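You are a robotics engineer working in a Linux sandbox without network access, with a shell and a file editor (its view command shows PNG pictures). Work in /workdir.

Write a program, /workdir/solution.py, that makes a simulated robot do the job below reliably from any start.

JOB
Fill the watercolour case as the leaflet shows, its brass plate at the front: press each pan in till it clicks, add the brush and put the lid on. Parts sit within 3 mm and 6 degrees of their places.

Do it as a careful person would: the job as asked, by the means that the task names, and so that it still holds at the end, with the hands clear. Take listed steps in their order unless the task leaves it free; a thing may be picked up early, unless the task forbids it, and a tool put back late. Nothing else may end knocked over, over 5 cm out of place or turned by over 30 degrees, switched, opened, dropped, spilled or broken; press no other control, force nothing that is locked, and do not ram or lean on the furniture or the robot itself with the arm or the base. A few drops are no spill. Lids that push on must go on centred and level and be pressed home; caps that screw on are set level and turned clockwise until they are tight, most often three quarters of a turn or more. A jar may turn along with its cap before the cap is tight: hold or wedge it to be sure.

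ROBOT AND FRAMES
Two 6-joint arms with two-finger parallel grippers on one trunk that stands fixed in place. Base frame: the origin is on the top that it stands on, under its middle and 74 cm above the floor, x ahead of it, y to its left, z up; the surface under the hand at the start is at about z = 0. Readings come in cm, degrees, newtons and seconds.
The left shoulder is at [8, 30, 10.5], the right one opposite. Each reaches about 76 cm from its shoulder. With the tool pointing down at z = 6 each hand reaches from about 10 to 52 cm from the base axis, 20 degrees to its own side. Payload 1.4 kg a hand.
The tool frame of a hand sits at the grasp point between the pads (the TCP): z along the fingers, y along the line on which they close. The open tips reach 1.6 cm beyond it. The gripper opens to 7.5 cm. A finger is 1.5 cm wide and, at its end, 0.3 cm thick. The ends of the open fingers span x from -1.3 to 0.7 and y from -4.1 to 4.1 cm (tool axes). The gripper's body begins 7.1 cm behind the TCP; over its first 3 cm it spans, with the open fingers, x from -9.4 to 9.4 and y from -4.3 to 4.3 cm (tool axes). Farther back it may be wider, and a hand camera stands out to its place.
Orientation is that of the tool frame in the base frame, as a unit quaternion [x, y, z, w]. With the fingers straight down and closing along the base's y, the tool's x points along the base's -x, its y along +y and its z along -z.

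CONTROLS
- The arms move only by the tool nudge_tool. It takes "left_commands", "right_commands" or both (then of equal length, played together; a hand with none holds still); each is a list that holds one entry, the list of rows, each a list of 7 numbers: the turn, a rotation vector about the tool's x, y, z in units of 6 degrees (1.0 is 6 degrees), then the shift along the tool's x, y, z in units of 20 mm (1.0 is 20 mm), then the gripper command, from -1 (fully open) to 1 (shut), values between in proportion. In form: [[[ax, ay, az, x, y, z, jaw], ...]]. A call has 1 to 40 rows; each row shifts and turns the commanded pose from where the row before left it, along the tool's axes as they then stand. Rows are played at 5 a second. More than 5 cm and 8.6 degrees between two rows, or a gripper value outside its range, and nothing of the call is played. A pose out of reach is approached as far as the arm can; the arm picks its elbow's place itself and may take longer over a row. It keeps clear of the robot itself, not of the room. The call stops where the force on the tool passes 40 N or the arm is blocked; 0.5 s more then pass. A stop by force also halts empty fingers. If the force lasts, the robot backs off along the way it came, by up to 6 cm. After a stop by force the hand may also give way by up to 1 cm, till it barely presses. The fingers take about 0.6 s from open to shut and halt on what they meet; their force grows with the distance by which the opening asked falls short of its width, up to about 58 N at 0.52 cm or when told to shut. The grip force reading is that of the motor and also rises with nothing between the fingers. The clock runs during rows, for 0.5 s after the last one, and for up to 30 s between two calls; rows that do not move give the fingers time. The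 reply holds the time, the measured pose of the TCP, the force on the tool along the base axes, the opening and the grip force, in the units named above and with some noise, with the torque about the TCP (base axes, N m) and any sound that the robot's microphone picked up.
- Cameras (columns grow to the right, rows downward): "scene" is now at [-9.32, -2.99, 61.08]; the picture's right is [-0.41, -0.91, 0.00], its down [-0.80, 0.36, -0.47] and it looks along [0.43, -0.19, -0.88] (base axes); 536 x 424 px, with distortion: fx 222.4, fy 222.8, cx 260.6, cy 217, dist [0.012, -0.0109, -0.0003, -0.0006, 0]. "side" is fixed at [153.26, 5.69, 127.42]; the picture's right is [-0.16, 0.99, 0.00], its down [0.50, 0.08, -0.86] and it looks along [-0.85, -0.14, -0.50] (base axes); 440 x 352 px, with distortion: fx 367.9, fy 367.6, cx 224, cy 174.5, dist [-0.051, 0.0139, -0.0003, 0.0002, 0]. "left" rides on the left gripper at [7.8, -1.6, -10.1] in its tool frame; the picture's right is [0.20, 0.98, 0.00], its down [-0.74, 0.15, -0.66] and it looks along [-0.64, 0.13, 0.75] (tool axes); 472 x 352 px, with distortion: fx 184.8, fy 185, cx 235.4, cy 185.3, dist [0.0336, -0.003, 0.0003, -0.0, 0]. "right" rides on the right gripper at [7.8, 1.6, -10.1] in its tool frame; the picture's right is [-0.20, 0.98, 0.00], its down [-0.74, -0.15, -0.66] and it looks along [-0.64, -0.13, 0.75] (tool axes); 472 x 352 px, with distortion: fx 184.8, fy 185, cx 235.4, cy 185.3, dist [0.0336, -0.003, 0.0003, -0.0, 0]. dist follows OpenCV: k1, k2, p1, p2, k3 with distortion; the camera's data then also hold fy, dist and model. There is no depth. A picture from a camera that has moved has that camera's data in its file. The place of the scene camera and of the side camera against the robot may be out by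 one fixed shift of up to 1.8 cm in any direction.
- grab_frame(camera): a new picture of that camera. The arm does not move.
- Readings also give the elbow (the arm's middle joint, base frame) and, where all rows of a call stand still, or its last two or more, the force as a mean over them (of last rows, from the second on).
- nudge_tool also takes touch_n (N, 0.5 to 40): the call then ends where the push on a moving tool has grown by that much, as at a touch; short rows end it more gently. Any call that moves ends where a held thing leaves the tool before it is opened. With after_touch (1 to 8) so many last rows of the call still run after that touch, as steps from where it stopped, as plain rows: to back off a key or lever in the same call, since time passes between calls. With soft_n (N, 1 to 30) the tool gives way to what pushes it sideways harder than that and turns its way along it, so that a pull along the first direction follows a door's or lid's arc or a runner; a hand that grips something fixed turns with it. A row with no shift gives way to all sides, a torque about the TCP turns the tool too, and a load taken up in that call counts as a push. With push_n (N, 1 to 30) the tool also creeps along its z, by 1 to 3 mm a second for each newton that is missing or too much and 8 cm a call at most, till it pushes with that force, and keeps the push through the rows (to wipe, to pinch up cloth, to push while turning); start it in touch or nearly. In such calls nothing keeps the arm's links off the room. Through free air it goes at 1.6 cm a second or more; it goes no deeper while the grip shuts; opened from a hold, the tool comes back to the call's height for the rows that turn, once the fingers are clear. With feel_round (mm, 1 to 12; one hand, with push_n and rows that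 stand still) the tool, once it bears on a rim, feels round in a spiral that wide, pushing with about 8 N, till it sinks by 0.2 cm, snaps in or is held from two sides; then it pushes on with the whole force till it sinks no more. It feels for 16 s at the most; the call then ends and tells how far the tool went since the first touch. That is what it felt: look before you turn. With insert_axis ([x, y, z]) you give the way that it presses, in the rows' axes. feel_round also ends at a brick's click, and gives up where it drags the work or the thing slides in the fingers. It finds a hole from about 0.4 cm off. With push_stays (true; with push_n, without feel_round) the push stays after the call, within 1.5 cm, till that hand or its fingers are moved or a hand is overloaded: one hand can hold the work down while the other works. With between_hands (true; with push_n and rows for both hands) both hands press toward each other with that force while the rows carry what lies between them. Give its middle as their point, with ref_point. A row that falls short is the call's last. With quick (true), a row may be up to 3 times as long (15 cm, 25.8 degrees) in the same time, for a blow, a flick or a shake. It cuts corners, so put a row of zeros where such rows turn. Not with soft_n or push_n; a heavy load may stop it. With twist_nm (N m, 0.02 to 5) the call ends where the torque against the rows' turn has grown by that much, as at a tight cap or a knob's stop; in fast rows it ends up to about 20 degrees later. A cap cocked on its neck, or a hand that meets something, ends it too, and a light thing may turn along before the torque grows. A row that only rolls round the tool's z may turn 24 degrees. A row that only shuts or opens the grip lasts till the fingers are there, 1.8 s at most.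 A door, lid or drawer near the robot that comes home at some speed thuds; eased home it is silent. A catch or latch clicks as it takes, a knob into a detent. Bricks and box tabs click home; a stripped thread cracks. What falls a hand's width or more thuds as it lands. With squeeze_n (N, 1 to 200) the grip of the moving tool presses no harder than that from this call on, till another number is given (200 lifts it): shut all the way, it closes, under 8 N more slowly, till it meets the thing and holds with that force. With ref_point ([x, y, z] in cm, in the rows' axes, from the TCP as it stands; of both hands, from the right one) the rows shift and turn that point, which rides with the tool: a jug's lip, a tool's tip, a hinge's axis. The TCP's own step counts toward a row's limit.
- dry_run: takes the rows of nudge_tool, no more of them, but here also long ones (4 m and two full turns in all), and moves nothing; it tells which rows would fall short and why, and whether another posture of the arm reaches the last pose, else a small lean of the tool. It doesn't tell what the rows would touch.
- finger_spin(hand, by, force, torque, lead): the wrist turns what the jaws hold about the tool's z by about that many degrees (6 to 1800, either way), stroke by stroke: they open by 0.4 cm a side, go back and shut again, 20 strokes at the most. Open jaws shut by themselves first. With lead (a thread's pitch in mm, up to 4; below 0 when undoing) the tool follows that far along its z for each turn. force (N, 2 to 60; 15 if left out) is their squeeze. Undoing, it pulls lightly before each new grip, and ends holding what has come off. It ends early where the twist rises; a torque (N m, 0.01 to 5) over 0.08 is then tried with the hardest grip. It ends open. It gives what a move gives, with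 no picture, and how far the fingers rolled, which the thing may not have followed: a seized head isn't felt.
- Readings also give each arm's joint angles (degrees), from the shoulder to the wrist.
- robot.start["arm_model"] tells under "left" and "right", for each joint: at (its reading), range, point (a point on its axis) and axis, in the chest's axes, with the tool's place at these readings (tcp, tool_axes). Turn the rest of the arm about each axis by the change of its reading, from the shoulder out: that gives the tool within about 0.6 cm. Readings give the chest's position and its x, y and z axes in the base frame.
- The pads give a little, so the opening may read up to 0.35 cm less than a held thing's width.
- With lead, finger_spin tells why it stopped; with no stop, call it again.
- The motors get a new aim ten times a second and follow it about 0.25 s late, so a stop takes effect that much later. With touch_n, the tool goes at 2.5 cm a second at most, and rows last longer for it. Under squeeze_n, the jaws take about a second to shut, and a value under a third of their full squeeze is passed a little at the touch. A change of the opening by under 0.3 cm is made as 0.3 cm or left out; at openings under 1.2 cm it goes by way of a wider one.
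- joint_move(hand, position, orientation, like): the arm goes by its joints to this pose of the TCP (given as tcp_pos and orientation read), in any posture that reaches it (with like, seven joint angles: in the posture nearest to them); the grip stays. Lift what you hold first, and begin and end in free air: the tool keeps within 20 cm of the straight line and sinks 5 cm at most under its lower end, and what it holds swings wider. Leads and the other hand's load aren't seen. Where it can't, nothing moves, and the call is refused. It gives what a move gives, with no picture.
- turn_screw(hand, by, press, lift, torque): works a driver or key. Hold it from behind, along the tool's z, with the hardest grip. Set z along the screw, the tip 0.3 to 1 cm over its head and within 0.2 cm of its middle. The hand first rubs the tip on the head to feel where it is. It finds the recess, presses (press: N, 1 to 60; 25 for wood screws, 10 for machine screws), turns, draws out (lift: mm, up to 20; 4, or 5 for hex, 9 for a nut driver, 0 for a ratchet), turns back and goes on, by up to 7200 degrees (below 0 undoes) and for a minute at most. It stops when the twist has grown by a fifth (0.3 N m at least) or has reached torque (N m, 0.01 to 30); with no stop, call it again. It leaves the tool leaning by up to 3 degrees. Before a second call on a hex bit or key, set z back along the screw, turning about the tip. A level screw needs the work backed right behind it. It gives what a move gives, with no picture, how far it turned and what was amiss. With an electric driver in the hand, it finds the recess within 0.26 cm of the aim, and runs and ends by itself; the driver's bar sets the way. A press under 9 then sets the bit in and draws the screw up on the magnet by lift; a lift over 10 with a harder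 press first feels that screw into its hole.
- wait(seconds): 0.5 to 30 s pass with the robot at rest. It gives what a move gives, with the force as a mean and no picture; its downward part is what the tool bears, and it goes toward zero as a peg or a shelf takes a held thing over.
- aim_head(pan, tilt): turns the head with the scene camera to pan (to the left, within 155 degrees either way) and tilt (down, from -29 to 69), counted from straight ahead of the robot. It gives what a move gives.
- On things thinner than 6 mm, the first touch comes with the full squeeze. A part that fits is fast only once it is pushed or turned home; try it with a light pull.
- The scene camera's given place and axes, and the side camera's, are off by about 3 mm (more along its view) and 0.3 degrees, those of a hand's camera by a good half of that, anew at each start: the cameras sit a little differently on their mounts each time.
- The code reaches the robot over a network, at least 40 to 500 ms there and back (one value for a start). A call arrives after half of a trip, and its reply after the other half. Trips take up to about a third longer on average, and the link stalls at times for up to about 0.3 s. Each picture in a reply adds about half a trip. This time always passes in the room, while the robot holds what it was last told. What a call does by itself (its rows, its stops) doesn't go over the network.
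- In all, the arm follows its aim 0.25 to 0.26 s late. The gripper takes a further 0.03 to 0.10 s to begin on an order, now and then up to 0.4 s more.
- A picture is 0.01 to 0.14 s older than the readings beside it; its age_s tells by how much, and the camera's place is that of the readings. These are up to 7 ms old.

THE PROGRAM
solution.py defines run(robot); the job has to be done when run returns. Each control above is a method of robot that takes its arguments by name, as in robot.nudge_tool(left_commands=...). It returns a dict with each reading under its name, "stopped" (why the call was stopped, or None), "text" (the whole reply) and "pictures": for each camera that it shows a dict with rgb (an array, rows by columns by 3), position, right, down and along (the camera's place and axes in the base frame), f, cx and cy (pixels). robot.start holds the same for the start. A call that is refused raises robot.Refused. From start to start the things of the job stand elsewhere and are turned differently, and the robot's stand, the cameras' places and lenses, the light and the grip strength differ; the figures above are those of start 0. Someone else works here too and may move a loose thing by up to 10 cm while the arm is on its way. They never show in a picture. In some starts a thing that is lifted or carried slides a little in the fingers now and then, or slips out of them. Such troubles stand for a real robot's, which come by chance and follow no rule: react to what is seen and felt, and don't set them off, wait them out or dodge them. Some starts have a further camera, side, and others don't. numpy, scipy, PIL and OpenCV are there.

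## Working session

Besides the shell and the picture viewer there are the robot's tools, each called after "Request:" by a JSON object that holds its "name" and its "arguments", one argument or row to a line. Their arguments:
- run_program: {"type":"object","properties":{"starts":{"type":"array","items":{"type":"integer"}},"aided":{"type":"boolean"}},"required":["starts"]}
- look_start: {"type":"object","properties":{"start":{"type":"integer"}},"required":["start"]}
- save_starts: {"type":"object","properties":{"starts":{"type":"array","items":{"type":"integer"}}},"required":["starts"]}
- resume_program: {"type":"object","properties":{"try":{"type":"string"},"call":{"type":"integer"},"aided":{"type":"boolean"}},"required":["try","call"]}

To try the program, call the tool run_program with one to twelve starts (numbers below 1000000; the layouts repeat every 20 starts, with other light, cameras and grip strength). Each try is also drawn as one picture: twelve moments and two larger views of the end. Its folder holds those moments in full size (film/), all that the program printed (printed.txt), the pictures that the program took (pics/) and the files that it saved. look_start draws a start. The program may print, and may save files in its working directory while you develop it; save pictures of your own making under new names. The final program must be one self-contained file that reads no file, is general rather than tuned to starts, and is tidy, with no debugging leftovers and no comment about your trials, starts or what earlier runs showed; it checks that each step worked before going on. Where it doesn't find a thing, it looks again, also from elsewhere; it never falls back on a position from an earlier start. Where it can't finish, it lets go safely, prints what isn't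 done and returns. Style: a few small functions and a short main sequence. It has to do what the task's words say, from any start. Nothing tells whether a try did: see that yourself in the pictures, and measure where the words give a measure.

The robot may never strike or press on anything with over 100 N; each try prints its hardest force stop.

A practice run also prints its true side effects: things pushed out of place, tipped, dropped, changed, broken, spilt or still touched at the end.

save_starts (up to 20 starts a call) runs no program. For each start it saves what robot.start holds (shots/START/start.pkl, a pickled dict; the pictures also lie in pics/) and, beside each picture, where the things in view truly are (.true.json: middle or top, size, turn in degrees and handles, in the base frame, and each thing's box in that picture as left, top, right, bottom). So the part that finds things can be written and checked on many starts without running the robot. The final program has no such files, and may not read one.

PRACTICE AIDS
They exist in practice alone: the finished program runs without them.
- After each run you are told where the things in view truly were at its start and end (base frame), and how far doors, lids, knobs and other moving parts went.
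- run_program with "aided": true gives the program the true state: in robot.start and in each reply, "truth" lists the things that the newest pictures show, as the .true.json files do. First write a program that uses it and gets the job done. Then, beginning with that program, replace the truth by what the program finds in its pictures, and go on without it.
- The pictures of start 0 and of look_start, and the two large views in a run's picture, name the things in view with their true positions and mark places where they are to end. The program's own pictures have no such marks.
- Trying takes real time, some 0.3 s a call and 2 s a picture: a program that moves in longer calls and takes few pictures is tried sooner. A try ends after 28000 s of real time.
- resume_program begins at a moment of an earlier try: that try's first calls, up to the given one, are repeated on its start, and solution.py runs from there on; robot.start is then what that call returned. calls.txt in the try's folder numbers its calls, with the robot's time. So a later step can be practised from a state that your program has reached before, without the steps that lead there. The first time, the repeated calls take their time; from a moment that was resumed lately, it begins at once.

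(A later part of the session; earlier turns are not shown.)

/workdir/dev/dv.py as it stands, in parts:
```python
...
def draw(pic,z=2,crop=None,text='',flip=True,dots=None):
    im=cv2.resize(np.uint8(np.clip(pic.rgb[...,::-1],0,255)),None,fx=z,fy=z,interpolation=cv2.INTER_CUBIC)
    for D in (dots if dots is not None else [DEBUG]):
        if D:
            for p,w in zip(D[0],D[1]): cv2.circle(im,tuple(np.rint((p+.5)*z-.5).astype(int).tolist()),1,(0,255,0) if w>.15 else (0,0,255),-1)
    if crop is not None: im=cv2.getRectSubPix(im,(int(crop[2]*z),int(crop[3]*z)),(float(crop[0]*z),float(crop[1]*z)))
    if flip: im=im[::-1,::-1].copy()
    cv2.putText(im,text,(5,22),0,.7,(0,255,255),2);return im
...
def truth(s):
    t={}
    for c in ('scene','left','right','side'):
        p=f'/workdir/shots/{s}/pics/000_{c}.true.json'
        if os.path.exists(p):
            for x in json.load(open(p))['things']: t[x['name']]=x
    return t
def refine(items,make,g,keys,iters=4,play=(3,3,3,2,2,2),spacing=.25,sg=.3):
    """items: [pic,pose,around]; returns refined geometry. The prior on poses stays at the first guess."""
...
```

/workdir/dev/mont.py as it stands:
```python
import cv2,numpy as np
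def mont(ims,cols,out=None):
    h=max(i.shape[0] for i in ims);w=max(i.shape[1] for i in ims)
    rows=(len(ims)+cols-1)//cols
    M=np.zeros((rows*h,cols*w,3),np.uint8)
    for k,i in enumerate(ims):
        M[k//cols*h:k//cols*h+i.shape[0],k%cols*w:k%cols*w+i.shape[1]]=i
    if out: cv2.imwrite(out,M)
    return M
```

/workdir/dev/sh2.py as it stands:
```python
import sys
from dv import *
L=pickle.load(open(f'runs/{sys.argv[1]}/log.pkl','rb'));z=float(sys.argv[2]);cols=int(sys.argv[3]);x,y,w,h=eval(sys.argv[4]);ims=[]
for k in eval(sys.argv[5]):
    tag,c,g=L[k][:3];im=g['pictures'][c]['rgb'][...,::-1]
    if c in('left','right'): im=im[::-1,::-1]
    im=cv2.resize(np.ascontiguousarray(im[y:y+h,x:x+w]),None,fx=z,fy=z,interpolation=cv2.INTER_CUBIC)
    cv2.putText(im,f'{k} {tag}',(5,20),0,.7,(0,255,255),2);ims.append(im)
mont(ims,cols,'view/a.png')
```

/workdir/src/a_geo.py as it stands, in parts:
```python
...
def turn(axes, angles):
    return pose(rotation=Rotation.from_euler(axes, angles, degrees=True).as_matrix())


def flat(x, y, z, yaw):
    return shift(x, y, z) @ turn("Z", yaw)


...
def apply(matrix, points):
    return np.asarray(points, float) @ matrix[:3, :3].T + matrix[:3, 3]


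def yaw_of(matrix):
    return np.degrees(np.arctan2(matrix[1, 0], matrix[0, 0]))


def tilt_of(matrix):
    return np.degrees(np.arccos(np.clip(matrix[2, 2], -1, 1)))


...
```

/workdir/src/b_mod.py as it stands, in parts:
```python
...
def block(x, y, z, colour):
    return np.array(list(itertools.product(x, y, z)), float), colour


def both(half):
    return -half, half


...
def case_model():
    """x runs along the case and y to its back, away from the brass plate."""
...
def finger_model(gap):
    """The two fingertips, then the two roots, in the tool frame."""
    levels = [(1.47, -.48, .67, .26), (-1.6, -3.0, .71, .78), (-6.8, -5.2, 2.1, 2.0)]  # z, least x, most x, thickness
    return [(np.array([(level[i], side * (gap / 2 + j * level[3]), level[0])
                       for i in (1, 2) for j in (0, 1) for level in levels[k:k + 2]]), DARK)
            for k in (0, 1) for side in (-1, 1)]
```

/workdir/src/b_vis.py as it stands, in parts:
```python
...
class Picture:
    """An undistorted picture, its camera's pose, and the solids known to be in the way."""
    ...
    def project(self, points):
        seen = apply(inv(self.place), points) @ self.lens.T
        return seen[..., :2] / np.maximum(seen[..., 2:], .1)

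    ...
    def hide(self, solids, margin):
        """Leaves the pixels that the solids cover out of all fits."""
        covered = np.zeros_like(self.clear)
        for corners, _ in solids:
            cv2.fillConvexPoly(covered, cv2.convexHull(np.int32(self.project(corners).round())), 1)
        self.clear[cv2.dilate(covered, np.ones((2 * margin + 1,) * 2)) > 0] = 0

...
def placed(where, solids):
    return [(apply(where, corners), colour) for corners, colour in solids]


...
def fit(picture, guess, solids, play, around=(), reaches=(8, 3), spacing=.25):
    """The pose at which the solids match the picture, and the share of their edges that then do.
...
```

```bash
cd /workdir; cat > dev/t20.py <<'E'
from dv import *
for s in (4,5):
    for n,t in truth(s).items():
        if 'pan' not in n: print(s,{k:v for k,v in t.items() if k!='box'})
for s in (4,5):
    L=pickle.load(open(f'runs/012_start{s}/log.pkl','rb'));print([(i,l[0]) for i,l in enumerate(L)])
E
python3 dev/t20.py; python3 dev/sh2.py 012_start4 1.3 3 "(0,60,472,292)" "range(3,9)"
```

```text
4 {'name': 'watercolour case', 'centre': [28.8, -16.5, 1.9], 'size': [25.0, 17.8, 3.8], 'yaw': -87.0, 'tilt': 0, 'foot_top_z': [0.0, 3.8]}
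4 {'name': 'round watercolour brush', 'centre': [32.8, -57.2, 2.2], 'size': [1.1, 1.1, 19.0], 'yaw': -87.0, 'tilt': 90, 'foot_top_z': [1.6, 2.9]}
4 {'name': 'clear case lid', 'centre': [32.1, -44.6, 2.7], 'size': [25.0, 17.6, 3.6], 'yaw': 3.0, 'tilt': 0, 'foot_top_z': [0.9, 4.5]}
5 {'name': 'watercolour case', 'centre': [29.6, -19.4, 1.9], 'size': [25.0, 17.8, 3.8], 'yaw': 169.0, 'tilt': 0, 'foot_top_z': [0.0, 3.8]}
5 {'name': 'round watercolour brush', 'centre': [28.1, -61.5, 2.2], 'size': [1.1, 1.1, 19.0], 'yaw': -95.0, 'tilt': 90, 'foot_top_z': [1.6, 2.9]}
5 {'name': 'clear case lid', 'centre': [29.2, -48.9, 2.7], 'size': [25.0, 17.6, 3.6], 'yaw': -5.0, 'tilt': 0, 'foot_top_z': [0.9, 4.5]}
5 {'name': 'watercolour case leaflet', 'centre': [57.1, -20.3, 13.3], 'size': [42.0, 19.3, 26.5], 'yaw': -90.0, 'tilt': 0, 'foot_top_z': [0.0, 26.5]}
[(0, 'scene'), (1, 'cal'), (2, 'cal'), (3, 'cradle'), (4, 'cradle'), (5, 'cradle'), (6, 'lid'), (7, 'lid'), (8, 'lid'), (9, 'lid'), (10, 'lid'), (11, 'lid'), (12, 'lid'), (13, 'brush'), (14, 'brush'), (15, 'brush'), (16, 'brush'), (17, 'brush'), (18, 'brush')]
[(0, 'scene'), (1, 'cal'), (2, 'cal'), (3, 'cradle'), (4, 'cradle'), (5, 'cradle'), (6, 'cradle'), (7, 'lid'), (8, 'lid'), (9, 'lid'), (10, 'lid'), (11, 'lid'), (12, 'lid'), (13, 'lid'), (14, 'brush'), (15, 'brush'), (16, 'brush'), (17, 'brush'), (18, 'brush'), (19, 'brush')]
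```

View /workdir/view/a.png

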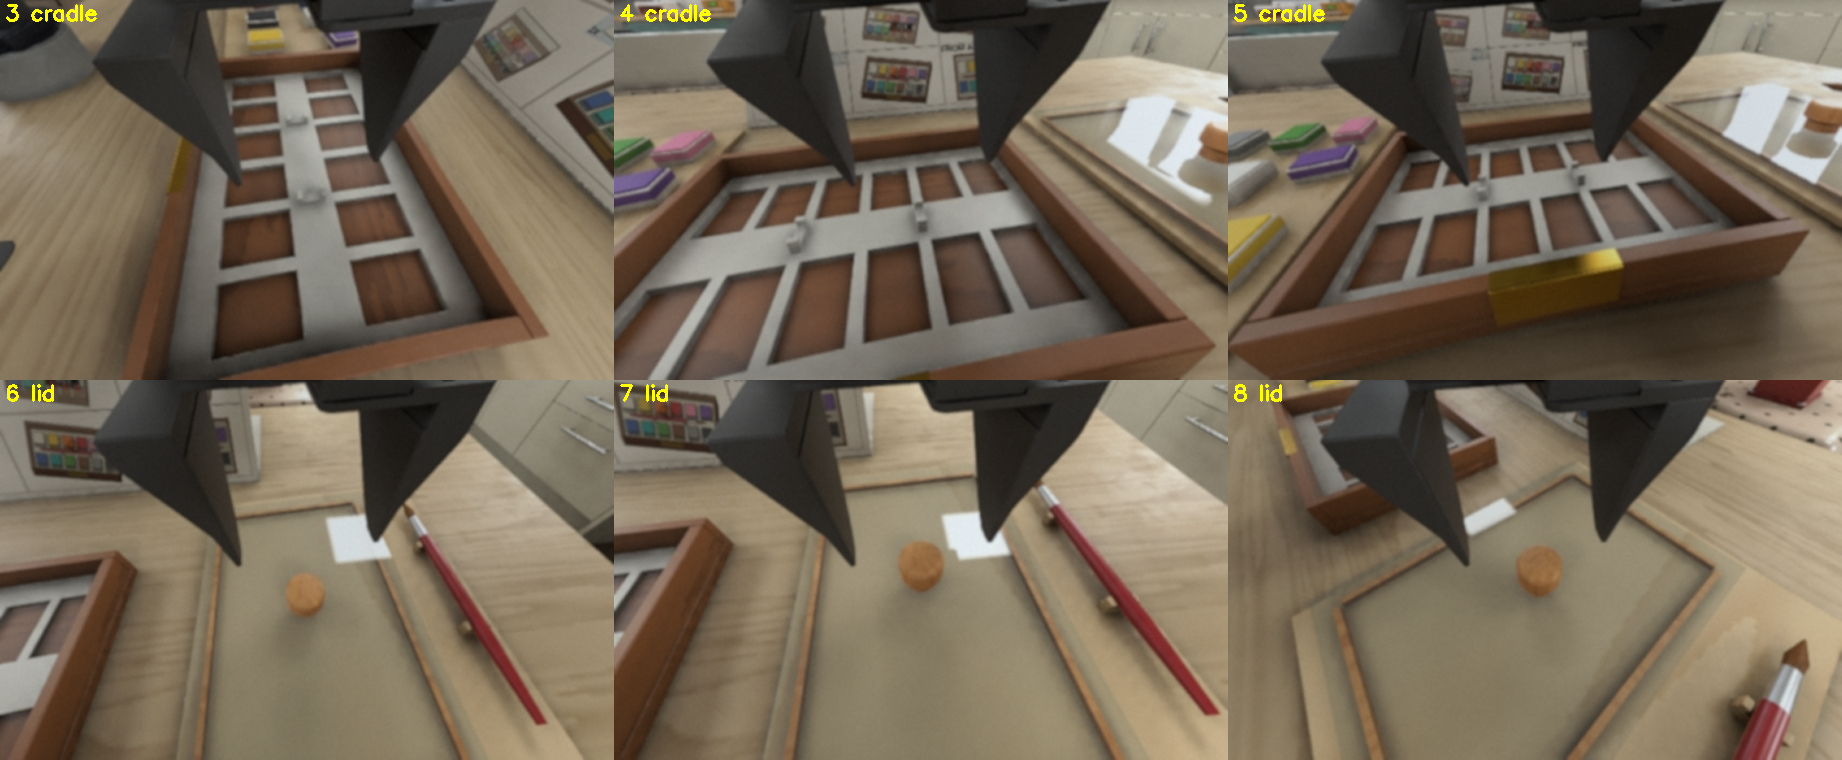

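```bash
cd /workdir; python3 dev/sh2.py 012_start4 1.3 3 "(0,60,472,292)" "range(10,19)"
```

```text
(no output)
```

View /workdir/view/a.png

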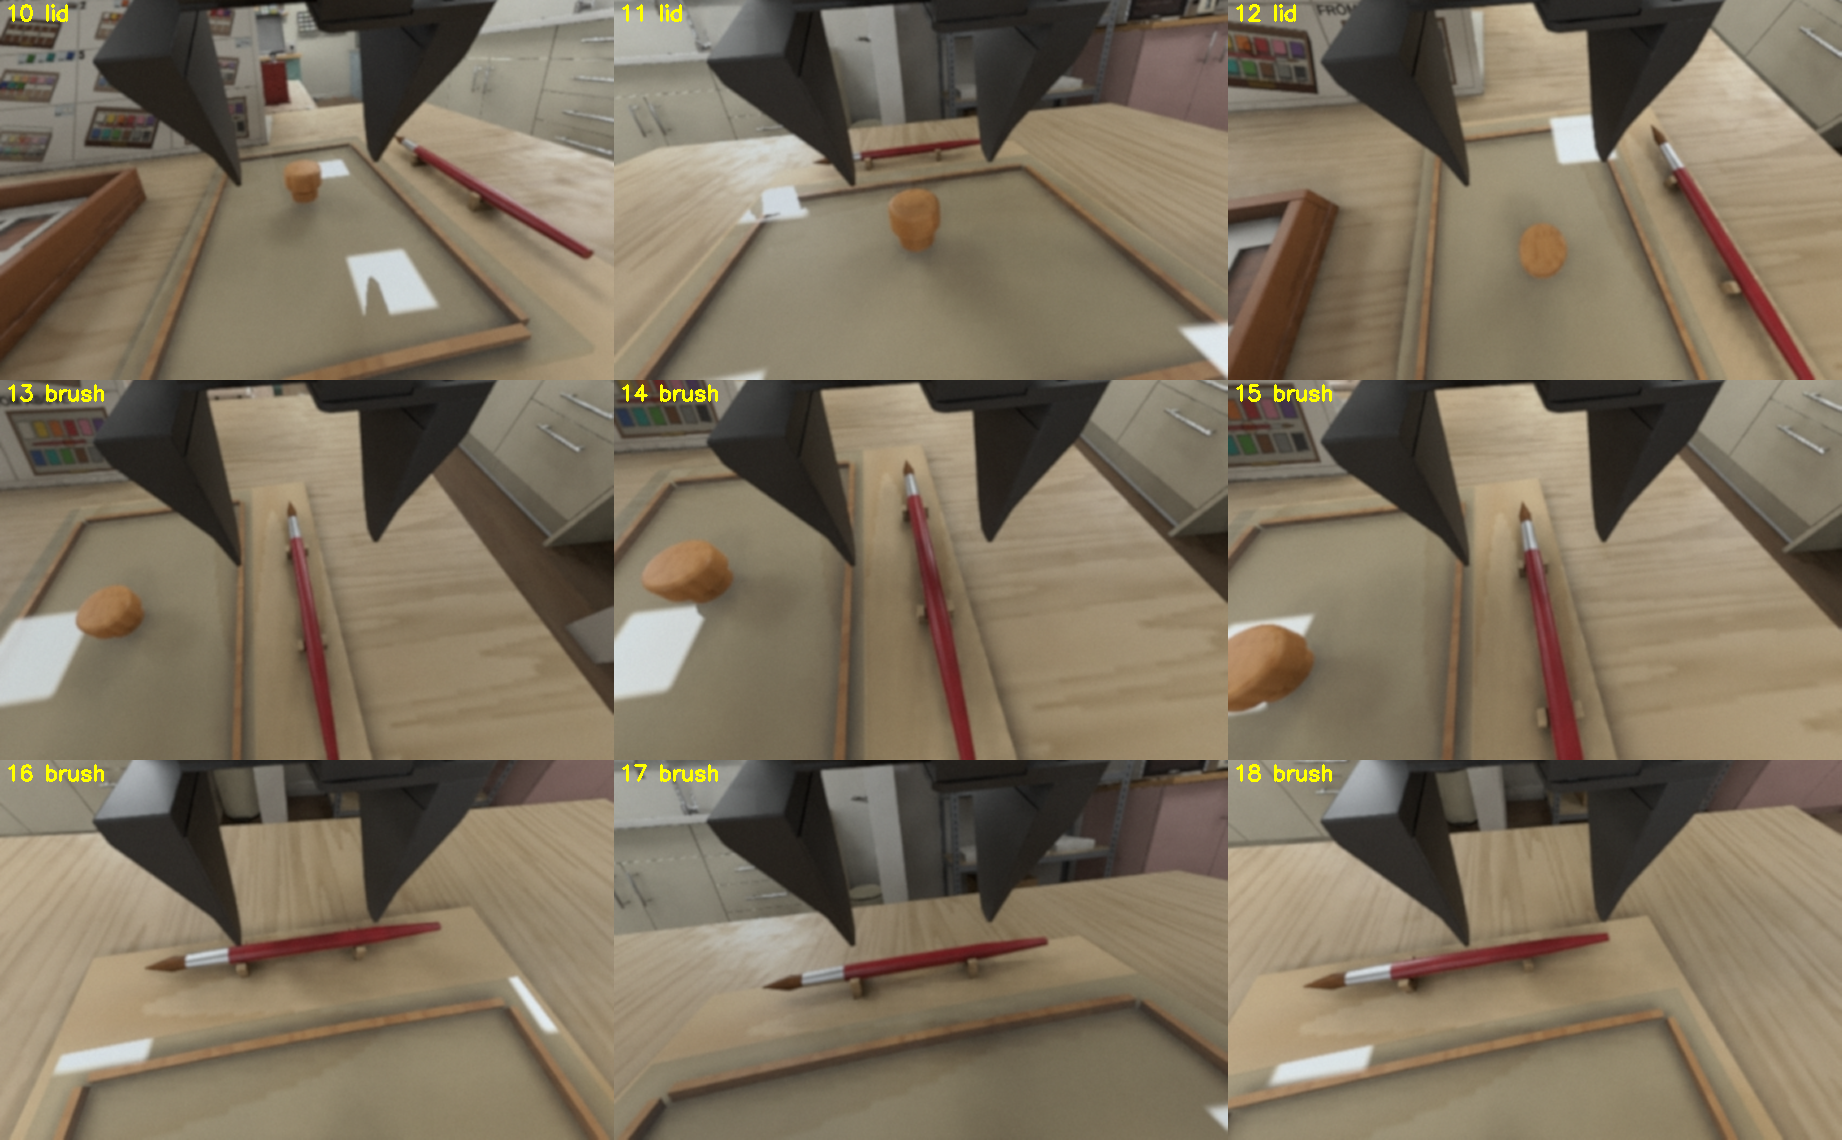

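```bash
cd /workdir; cat > dev/t21.py <<'E'
from dv import *
def load(s,tag):
    out=[]
    for l in pickle.load(open(f'runs/012_start{s}/log.pkl','rb')):
        if l[0]==tag:
            p=Picture(l[2]['pictures'][l[1]]);p.place=l[3];p.clear[250:]=0;p.in_the_way=placed(l[4],finger_model(l[5]));p.hide(p.in_the_way,2)
            t={x['name']:x for x in l[2]['truth']};out.append((p,t))
    return out
LIP=(170,115,65);KNOB=(190,115,55)
def lid(g,item=None):
    S=[]
    for s in(-1,1):
        S+=[block(both(g['x']),((g['y']-g['t'])*s,g['y']*s),(0,g['h']),LIP),block(((g['x']-g['t'])*s,g['x']*s),both(g['y']),(0,g['h']),LIP)]
    for k in range(4):
        S+=placed(turn('Z',45*k),[block(both(g['r']),both(g['r']*.414),(g['z0'],g['z1']),KNOB),block(both(g['r2']),both(g['r2']*.414),(g['h']+.3,g['z0']),KNOB)])
    return S
if __name__=='__main__':
  items=[]
  for s in(4,5):
    T=truth(s)['clear case lid']
    for p,t in load(s,'lid'):
        G=flat(*T['centre'][:2],.9,T['yaw']);items.append([p,G,[]])
  g=dict(x=11.5,y=7.8,t=.3,h=.6,r=1.1,z0=2.3,z1=3.6,r2=.8)
  for it in items: it[1]=fit(it[0],it[1],lid(g),(2,2,2,.6,.6,.3),reaches=(12,5,3))[0]
  g=refine(items,lid,g,list(g),iters=6,play=(.7,.7,1,.4,.4,.15))
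  ims=[]
  for it in items:
    T,q=fit(it[0],it[1],lid(g),(2,2,2,.6,.6,.3));print(q,T[:3,3],yaw_of(T),tilt_of(T));ims.append(draw(it[0],1.5,(236,130,400,260)))
  mont(ims[:9],3,'view/a.png')
E
python3 dev/t21.py
```

```text
0 0.751 {'x': 11.548, 'y': 7.821, 't': 0.326, 'h': 0.573, 'r': 1.202, 'z0': 2.288, 'z1': 3.615, 'r2': 0.876}
1 0.766 {'x': 11.59, 'y': 7.851, 't': 0.353, 'h': 0.552, 'r': 1.287, 'z0': 2.221, 'z1': 3.558, 'r2': 0.935}
2 0.769 {'x': 11.625, 'y': 7.881, 't': 0.38, 'h': 0.536, 'r': 1.341, 'z0': 2.115, 'z1': 3.51, 'r2': 0.97}
3 0.795 {'x': 11.657, 'y': 7.911, 't': 0.41, 'h': 0.523, 'r': 1.377, 'z0': 2.085, 'z1': 3.469, 'r2': 0.991}
4 0.827 {'x': 11.678, 'y': 7.933, 't': 0.43, 'h': 0.514, 'r': 1.395, 'z0': 2.068, 'z1': 3.444, 'r2': 0.999}
5 0.841 {'x': 11.689, 'y': 7.945, 't': 0.442, 'h': 0.509, 'r': 1.405, 'z0': 2.056, 'z1': 3.428, 'r2': 1.002}
0.8795562599049128 [ 32.2  -44.61   0.99] 0.8254113425858651 1.0707426106019866
0.9022140221402214 [ 32.31 -44.67   1.04] 0.6153659858225712 0.9022751359193119
0.6974789915966386 [ 32.26 -44.72   0.97] 0.9295972268348133 1.0229976018604432
0.7902777777777777 [ 32.48 -44.69   0.98] 0.4779642075302482 0.8304457770425021
0.9030226700251889 [ 32.51 -44.71   0.76] 0.8033469770154597 0.9318849010182214
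0.7879699248120301 [ 32.78 -44.87   0.94] 1.0164829453809556 1.0220265605483747
0.8552875695732839 [ 32.17 -44.38   1.23] 0.9981570384318879 1.2084117697019057
0.9573070607553367 [ 29.51 -49.04   1.25] -4.768844046794802 1.3066987843361026
0.9652014652014652 [ 29.51 -49.09   1.26] -4.739821400418525 1.341307931400899
0.7932489451476793 [ 29.69 -49.     1.2 ] -4.400899123371669 1.4625037850995364
0.8287878787878787 [ 29.56 -48.94   1.19] -4.691271477243406 1.242157848589087
0.8787878787878788 [ 29.53 -49.08   0.99] -4.8006851166902615 1.6996659948472161
0.8378812199036918 [ 29.68 -49.06   1.14] -4.69871246830188 1.3120131031939974
0.8212927756653993 [ 29.51 -48.9    1.37] -4.336135094790163 1.3203909851837752
```

View /workdir/view/a.png

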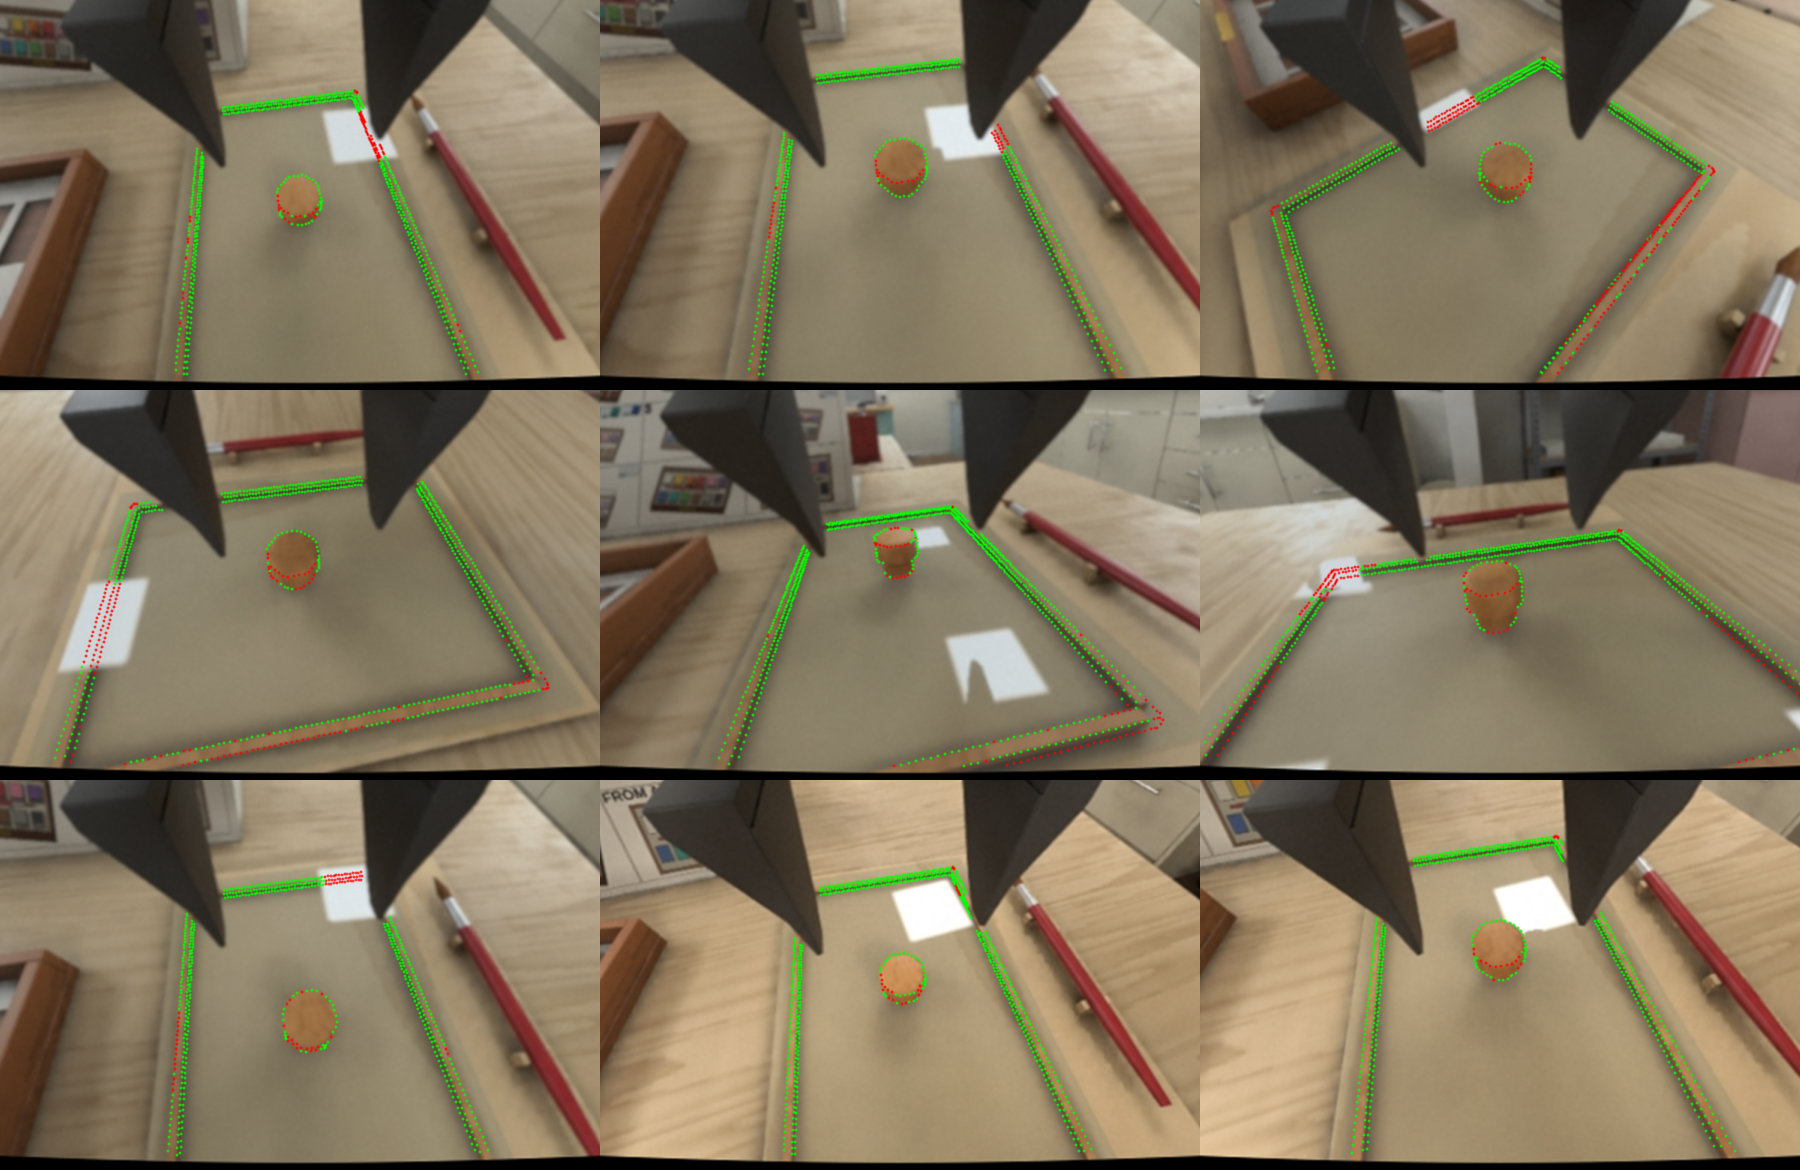

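```bash
cd /workdir; cat > dev/t22.py <<'E'
from t21 import *
def rod(a,b,colour): return np.array([(x,i*r,j*r*.4) for x,r in(a,b) for i in(-1,1) for j in(-1,1)]),colour
RED=(140,30,40);HAIR=(105,65,30);FER=(190,190,195)
def brush(g,item=None):
    st=[(-9.5,g['r0']),(g['x1'],g['r1']),(g['x2'],g['r2']),(g['x3'],g['r3']),(g['x4'],g['r4']),(g['x5'],.05)]
    return [rod(a,b,c) for a,b,c in zip(st,st[1:],(RED,RED,FER,HAIR,HAIR))]
if __name__=='__main__':
  items=[]
  for s in(4,5):
    T=truth(s)['round watercolour brush']
    for p,t in load(s,'brush'):
        G=flat(*T['centre'][:2],2.2,T['yaw']+90);items.append([p,G,[]])
  g=dict(r0=.3,x1=-1,r1=.55,x2=4.5,r2=.45,x3=6.8,r3=.35,x4=7.5,r4=.42,x5=9.5)
  for it in items: it[1]=fit(it[0],it[1],brush(g),(.1,1,2,.6,.6,.3),reaches=(12,5,3),spacing=.12)[0]
  g=refine(items,brush,g,list(g),iters=6,play=(.1,1,1,.4,.4,.15),spacing=.12,sg=.5)
  ims=[]
  for it in items:
    T,q=fit(it[0],it[1],brush(g),(.1,1,2,.6,.6,.3),spacing=.12);print(q,T[:3,3],yaw_of(T),tilt_of(T));ims.append(draw(it[0],2,(236,130,300,260)))
  mont(ims[:6],3,'view/a.png')
E
python3 dev/t22.py
```

```text
0 0.709 {'r0': 0.312, 'x1': -1.223, 'r1': 0.549, 'x2': 4.598, 'r2': 0.477, 'x3': 6.95, 'r3': 0.353, 'x4': 7.676, 'r4': 0.445, 'x5': 9.399}
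1 0.744 {'r0': 0.317, 'x1': -1.488, 'r1': 0.545, 'x2': 4.618, 'r2': 0.489, 'x3': 7.009, 'r3': 0.356, 'x4': 7.746, 'r4': 0.451, 'x5': 9.343}
2 0.757 {'r0': 0.318, 'x1': -1.733, 'r1': 0.543, 'x2': 4.618, 'r2': 0.494, 'x3': 7.043, 'r3': 0.357, 'x4': 7.786, 'r4': 0.448, 'x5': 9.316}
3 0.764 {'r0': 0.316, 'x1': -1.938, 'r1': 0.541, 'x2': 4.616, 'r2': 0.495, 'x3': 7.071, 'r3': 0.358, 'x4': 7.798, 'r4': 0.449, 'x5': 9.301}
4 0.773 {'r0': 0.314, 'x1': -2.14, 'r1': 0.54, 'x2': 4.614, 'r2': 0.496, 'x3': 7.094, 'r3': 0.359, 'x4': 7.805, 'r4': 0.448, 'x5': 9.292}
5 0.777 {'r0': 0.311, 'x1': -2.328, 'r1': 0.539, 'x2': 4.612, 'r2': 0.497, 'x3': 7.11, 'r3': 0.358, 'x4': 7.804, 'r4': 0.448, 'x5': 9.285}
0.8734939759036144 [ 32.92 -57.18   2.94] 0.7093169122127686 0.038676834823935476
0.7780548628428927 [ 33.2  -57.15   2.77] 0.754781494517079 0.23822219546889176
0.7934426229508197 [ 33.01 -56.92   2.88] 0.8485322333430322 0.2829813179561364
0.8686868686868687 [ 33.19 -57.2    2.79] 1.337780583481088 0.93870323822111
0.6115537848605578 [ 33.04 -56.47   3.14] 1.4040105551623403 1.0708408767344837
0.8147410358565738 [ 33.2  -57.35   2.61] 1.4454126663074927 0.9228862346878115
0.8594164456233422 [ 28.32 -61.52   3.14] -4.521839401341488 0.0927598318880785
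0.7938144329896907 [ 28.6  -61.59   3.08] -4.484951869088801 0.383550122985487
0.8152492668621701 [ 28.65 -61.58   2.89] -4.376325207726143 0.7526302569565296
0.7525562372188139 [ 28.39 -61.45   3.16] -3.9901622744356375 0.4717247130843978
0.6235059760956175 [ 28.31 -60.45   3.6 ] -4.263709845066331 0.4192586874313458
0.7948207171314741 [ 28.43 -61.38   2.98] -4.170346587941349 0.27945009958249617
```

View /workdir/view/a.png

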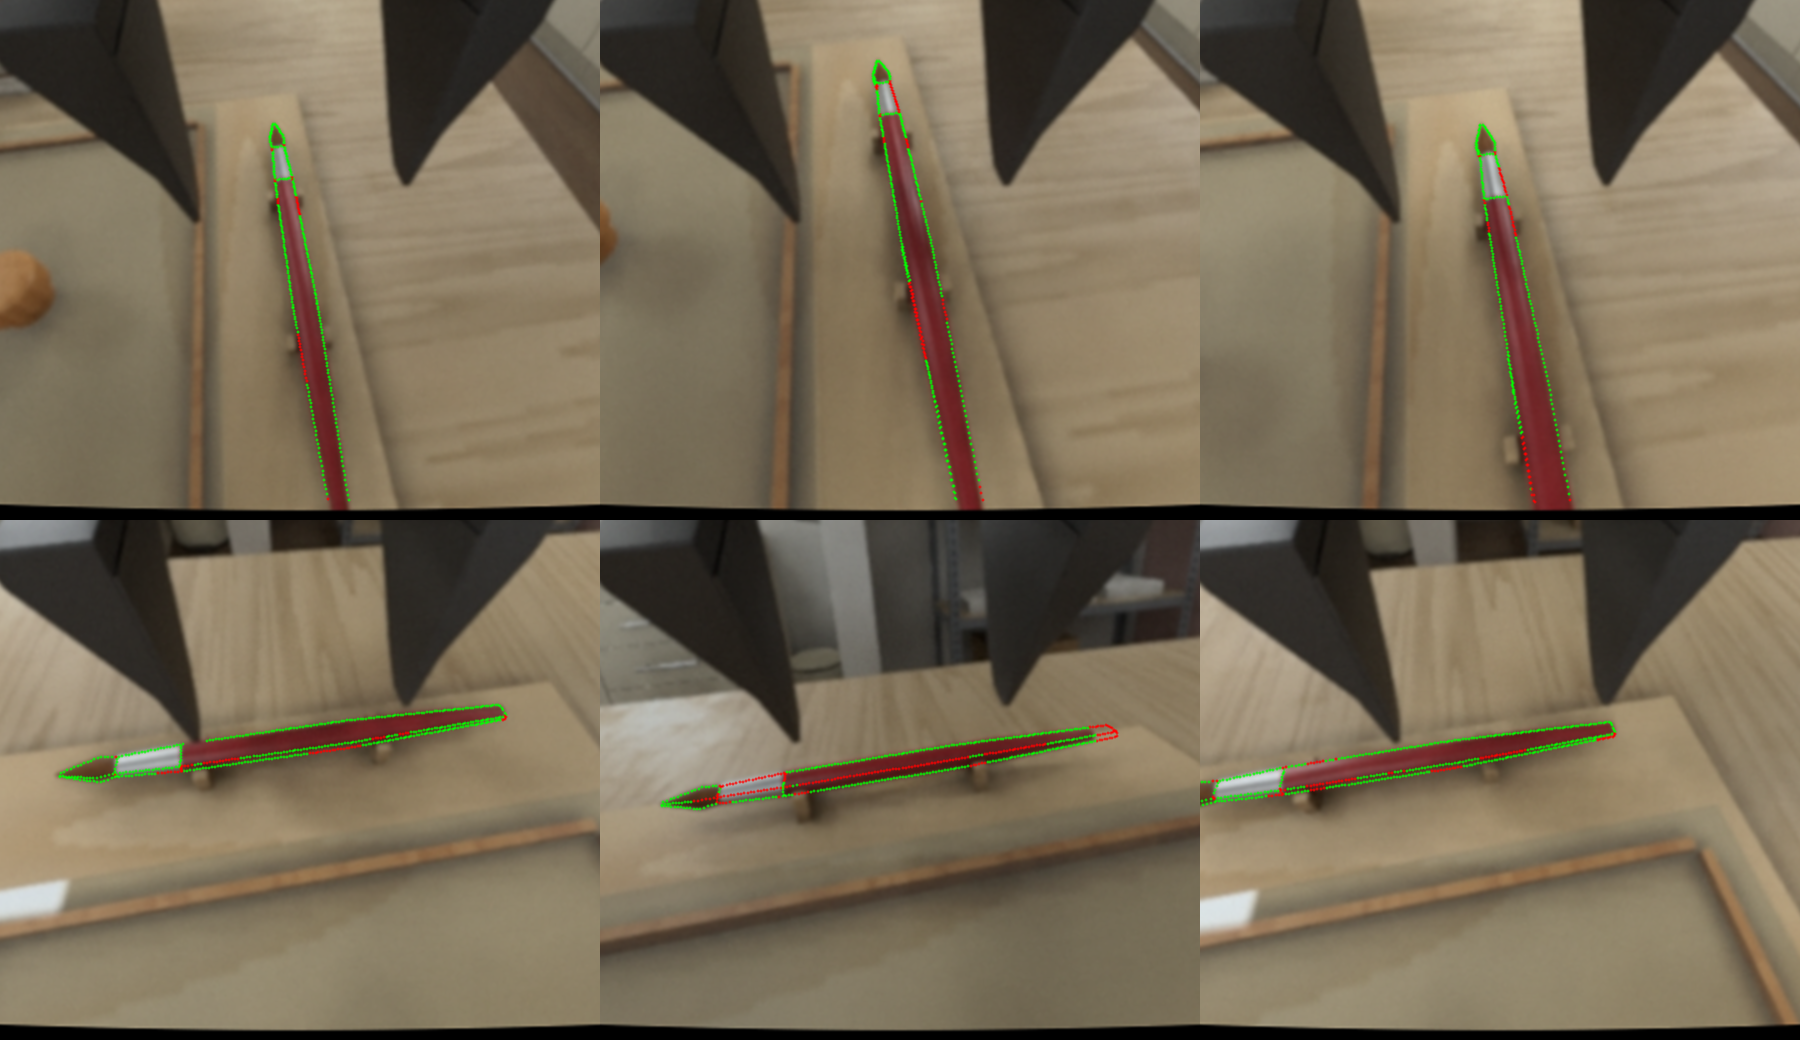

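```bash
cd /workdir; cat > dev/t23.py <<'E'
from t21 import *
ims=[]
CM=case_model()
for s in(4,5):
    T=truth(s)['watercolour case']
    for p,t in load(s,'cradle')+load(s,'cal'):
        C,q=fit(p,flat(*T['centre'][:2],0,T['yaw']),CM,(2,2,2,1,1,1),reaches=(12,3,3))
        for x in(-3.8,3.8):
            u=p.project(apply(C,[x,0,2.1]))
            if not (20<u[0]<450 and 20<u[1]<240 and p.clear[int(u[1]),int(u[0])]): continue
            z=7;im=cv2.resize(np.uint8(np.clip(p.rgb[...,::-1]*1.2,0,255)),None,fx=z,fy=z,interpolation=cv2.INTER_CUBIC)
            for y in(-.9,-.6,.6,.9):
              for xx in(-.25,.25):
                for h,c in((1.7,(0,0,255)),(2.7,(0,255,0))):
                    v=p.project(apply(C,[x+xx,y,h]));cv2.circle(im,tuple(np.rint((v+.5)*z-.5).astype(int).tolist()),2,c,-1)
            ims.append(cv2.getRectSubPix(im,(300,300),(float(u[0]*z),float(u[1]*z)))[::-1,::-1])
mont(ims[:18],6,'view/a.png')
E
python3 dev/t23.py
```

```text
(no output)
```

View /workdir/view/a.png

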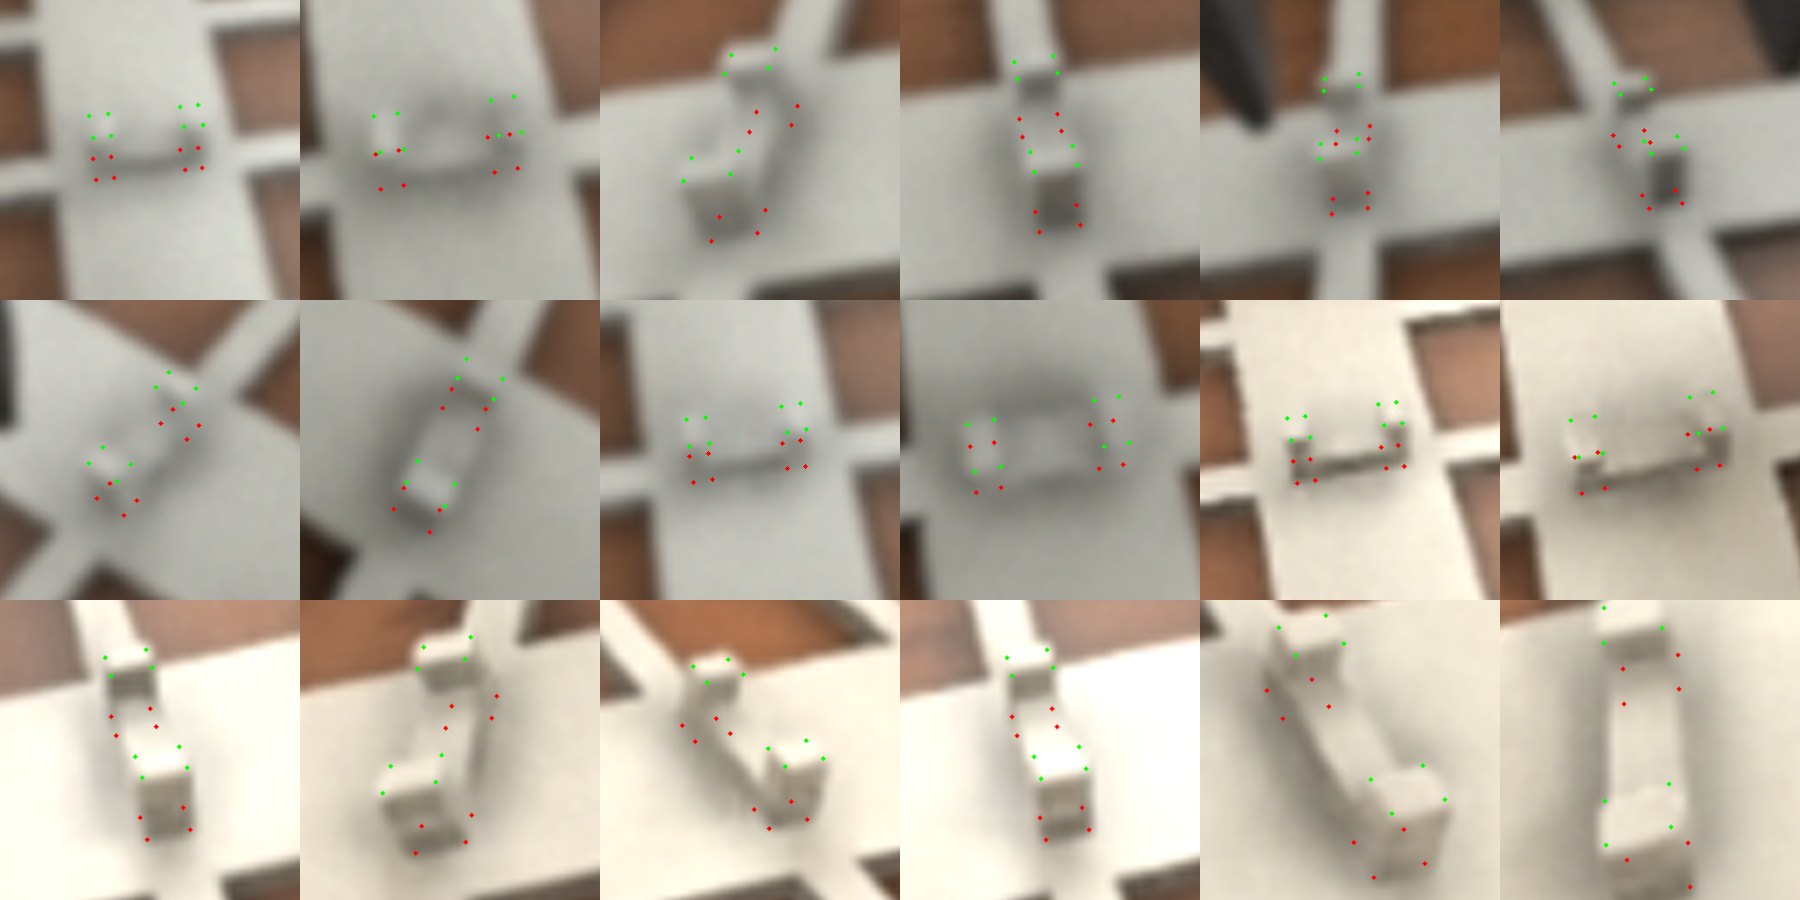

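Request:
{"name": "save_starts", "arguments": {
  "starts": [20,21,22,23,24,25,26,27,28,29,30,31,32,33,34,35,36,37,38,39]
}}

```text
shots/20: start.pkl, pics/000_scene.true.json, pics/000_right.true.json, pics/000_left.true.json, pics/000_side.true.json
shots/21: start.pkl, pics/000_scene.true.json, pics/000_right.true.json, pics/000_left.true.json, pics/000_side.true.json
shots/22: start.pkl, pics/000_scene.true.json, pics/000_right.true.json, pics/000_left.true.json, pics/000_side.true.json
shots/23: start.pkl, pics/000_scene.true.json, pics/000_right.true.json, pics/000_left.true.json, pics/000_side.true.json
shots/24: start.pkl, pics/000_scene.true.json, pics/000_right.true.json, pics/000_left.true.json, pics/000_side.true.json
shots/25: start.pkl, pics/000_scene.true.json, pics/000_right.true.json, pics/000_left.true.json, pics/000_side.true.json
shots/26: start.pkl, pics/000_scene.true.json, pics/000_right.true.json, pics/000_left.true.json, pics/000_side.true.json
shots/27: start.pkl, pics/000_scene.true.json, pics/000_right.true.json, pics/000_left.true.json, pics/000_side.true.json
shots/28: start.pkl, pics/000_scene.true.json, pics/000_right.true.json, pics/000_left.true.json, pics/000_side.true.json
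shots/29: start.pkl, pics/000_scene.true.json, pics/000_right.true.json, pics/000_left.true.json, pics/000_side.true.json
shots/30: start.pkl, pics/000_scene.true.json, pics/000_right.true.json, pics/000_left.true.json, pics/000_side.true.json
shots/31: start.pkl, pics/000_scene.true.json, pics/000_right.true.json, pics/000_left.true.json, pics/000_side.true.json
shots/32: start.pkl, pics/000_scene.true.json, pics/000_right.true.json, pics/000_left.true.json, pics/000_side.true.json
shots/33: start.pkl, pics/000_scene.true.json, pics/000_right.true.json, pics/000_left.true.json, pics/000_side.true.json
shots/34: start.pkl, pics/000_scene.true.json, pics/000_right.true.json, pics/000_left.true.json, pics/000_side.true.json
shots/35: start.pkl, pics/000_scene.true.json, pics/000_right.true.json, pics/000_left.true.json, pics/000_side.true.json
shots/36: start.pkl, pics/000_scene.true.json, pics/000_right.true.json, pics/000_left.true.json, pics/000_side.true.json
shots/37: start.pkl, pics/000_scene.true.json, pics/000_right.true.json, pics/000_left.true.json, pics/000_side.true.json
shots/38: start.pkl, pics/000_scene.true.json, pics/000_right.true.json, pics/000_left.true.json, pics/000_side.true.json
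shots/39: start.pkl, pics/000_scene.true.json, pics/000_right.true.json, pics/000_left.true.json, pics/000_side.true.json
```

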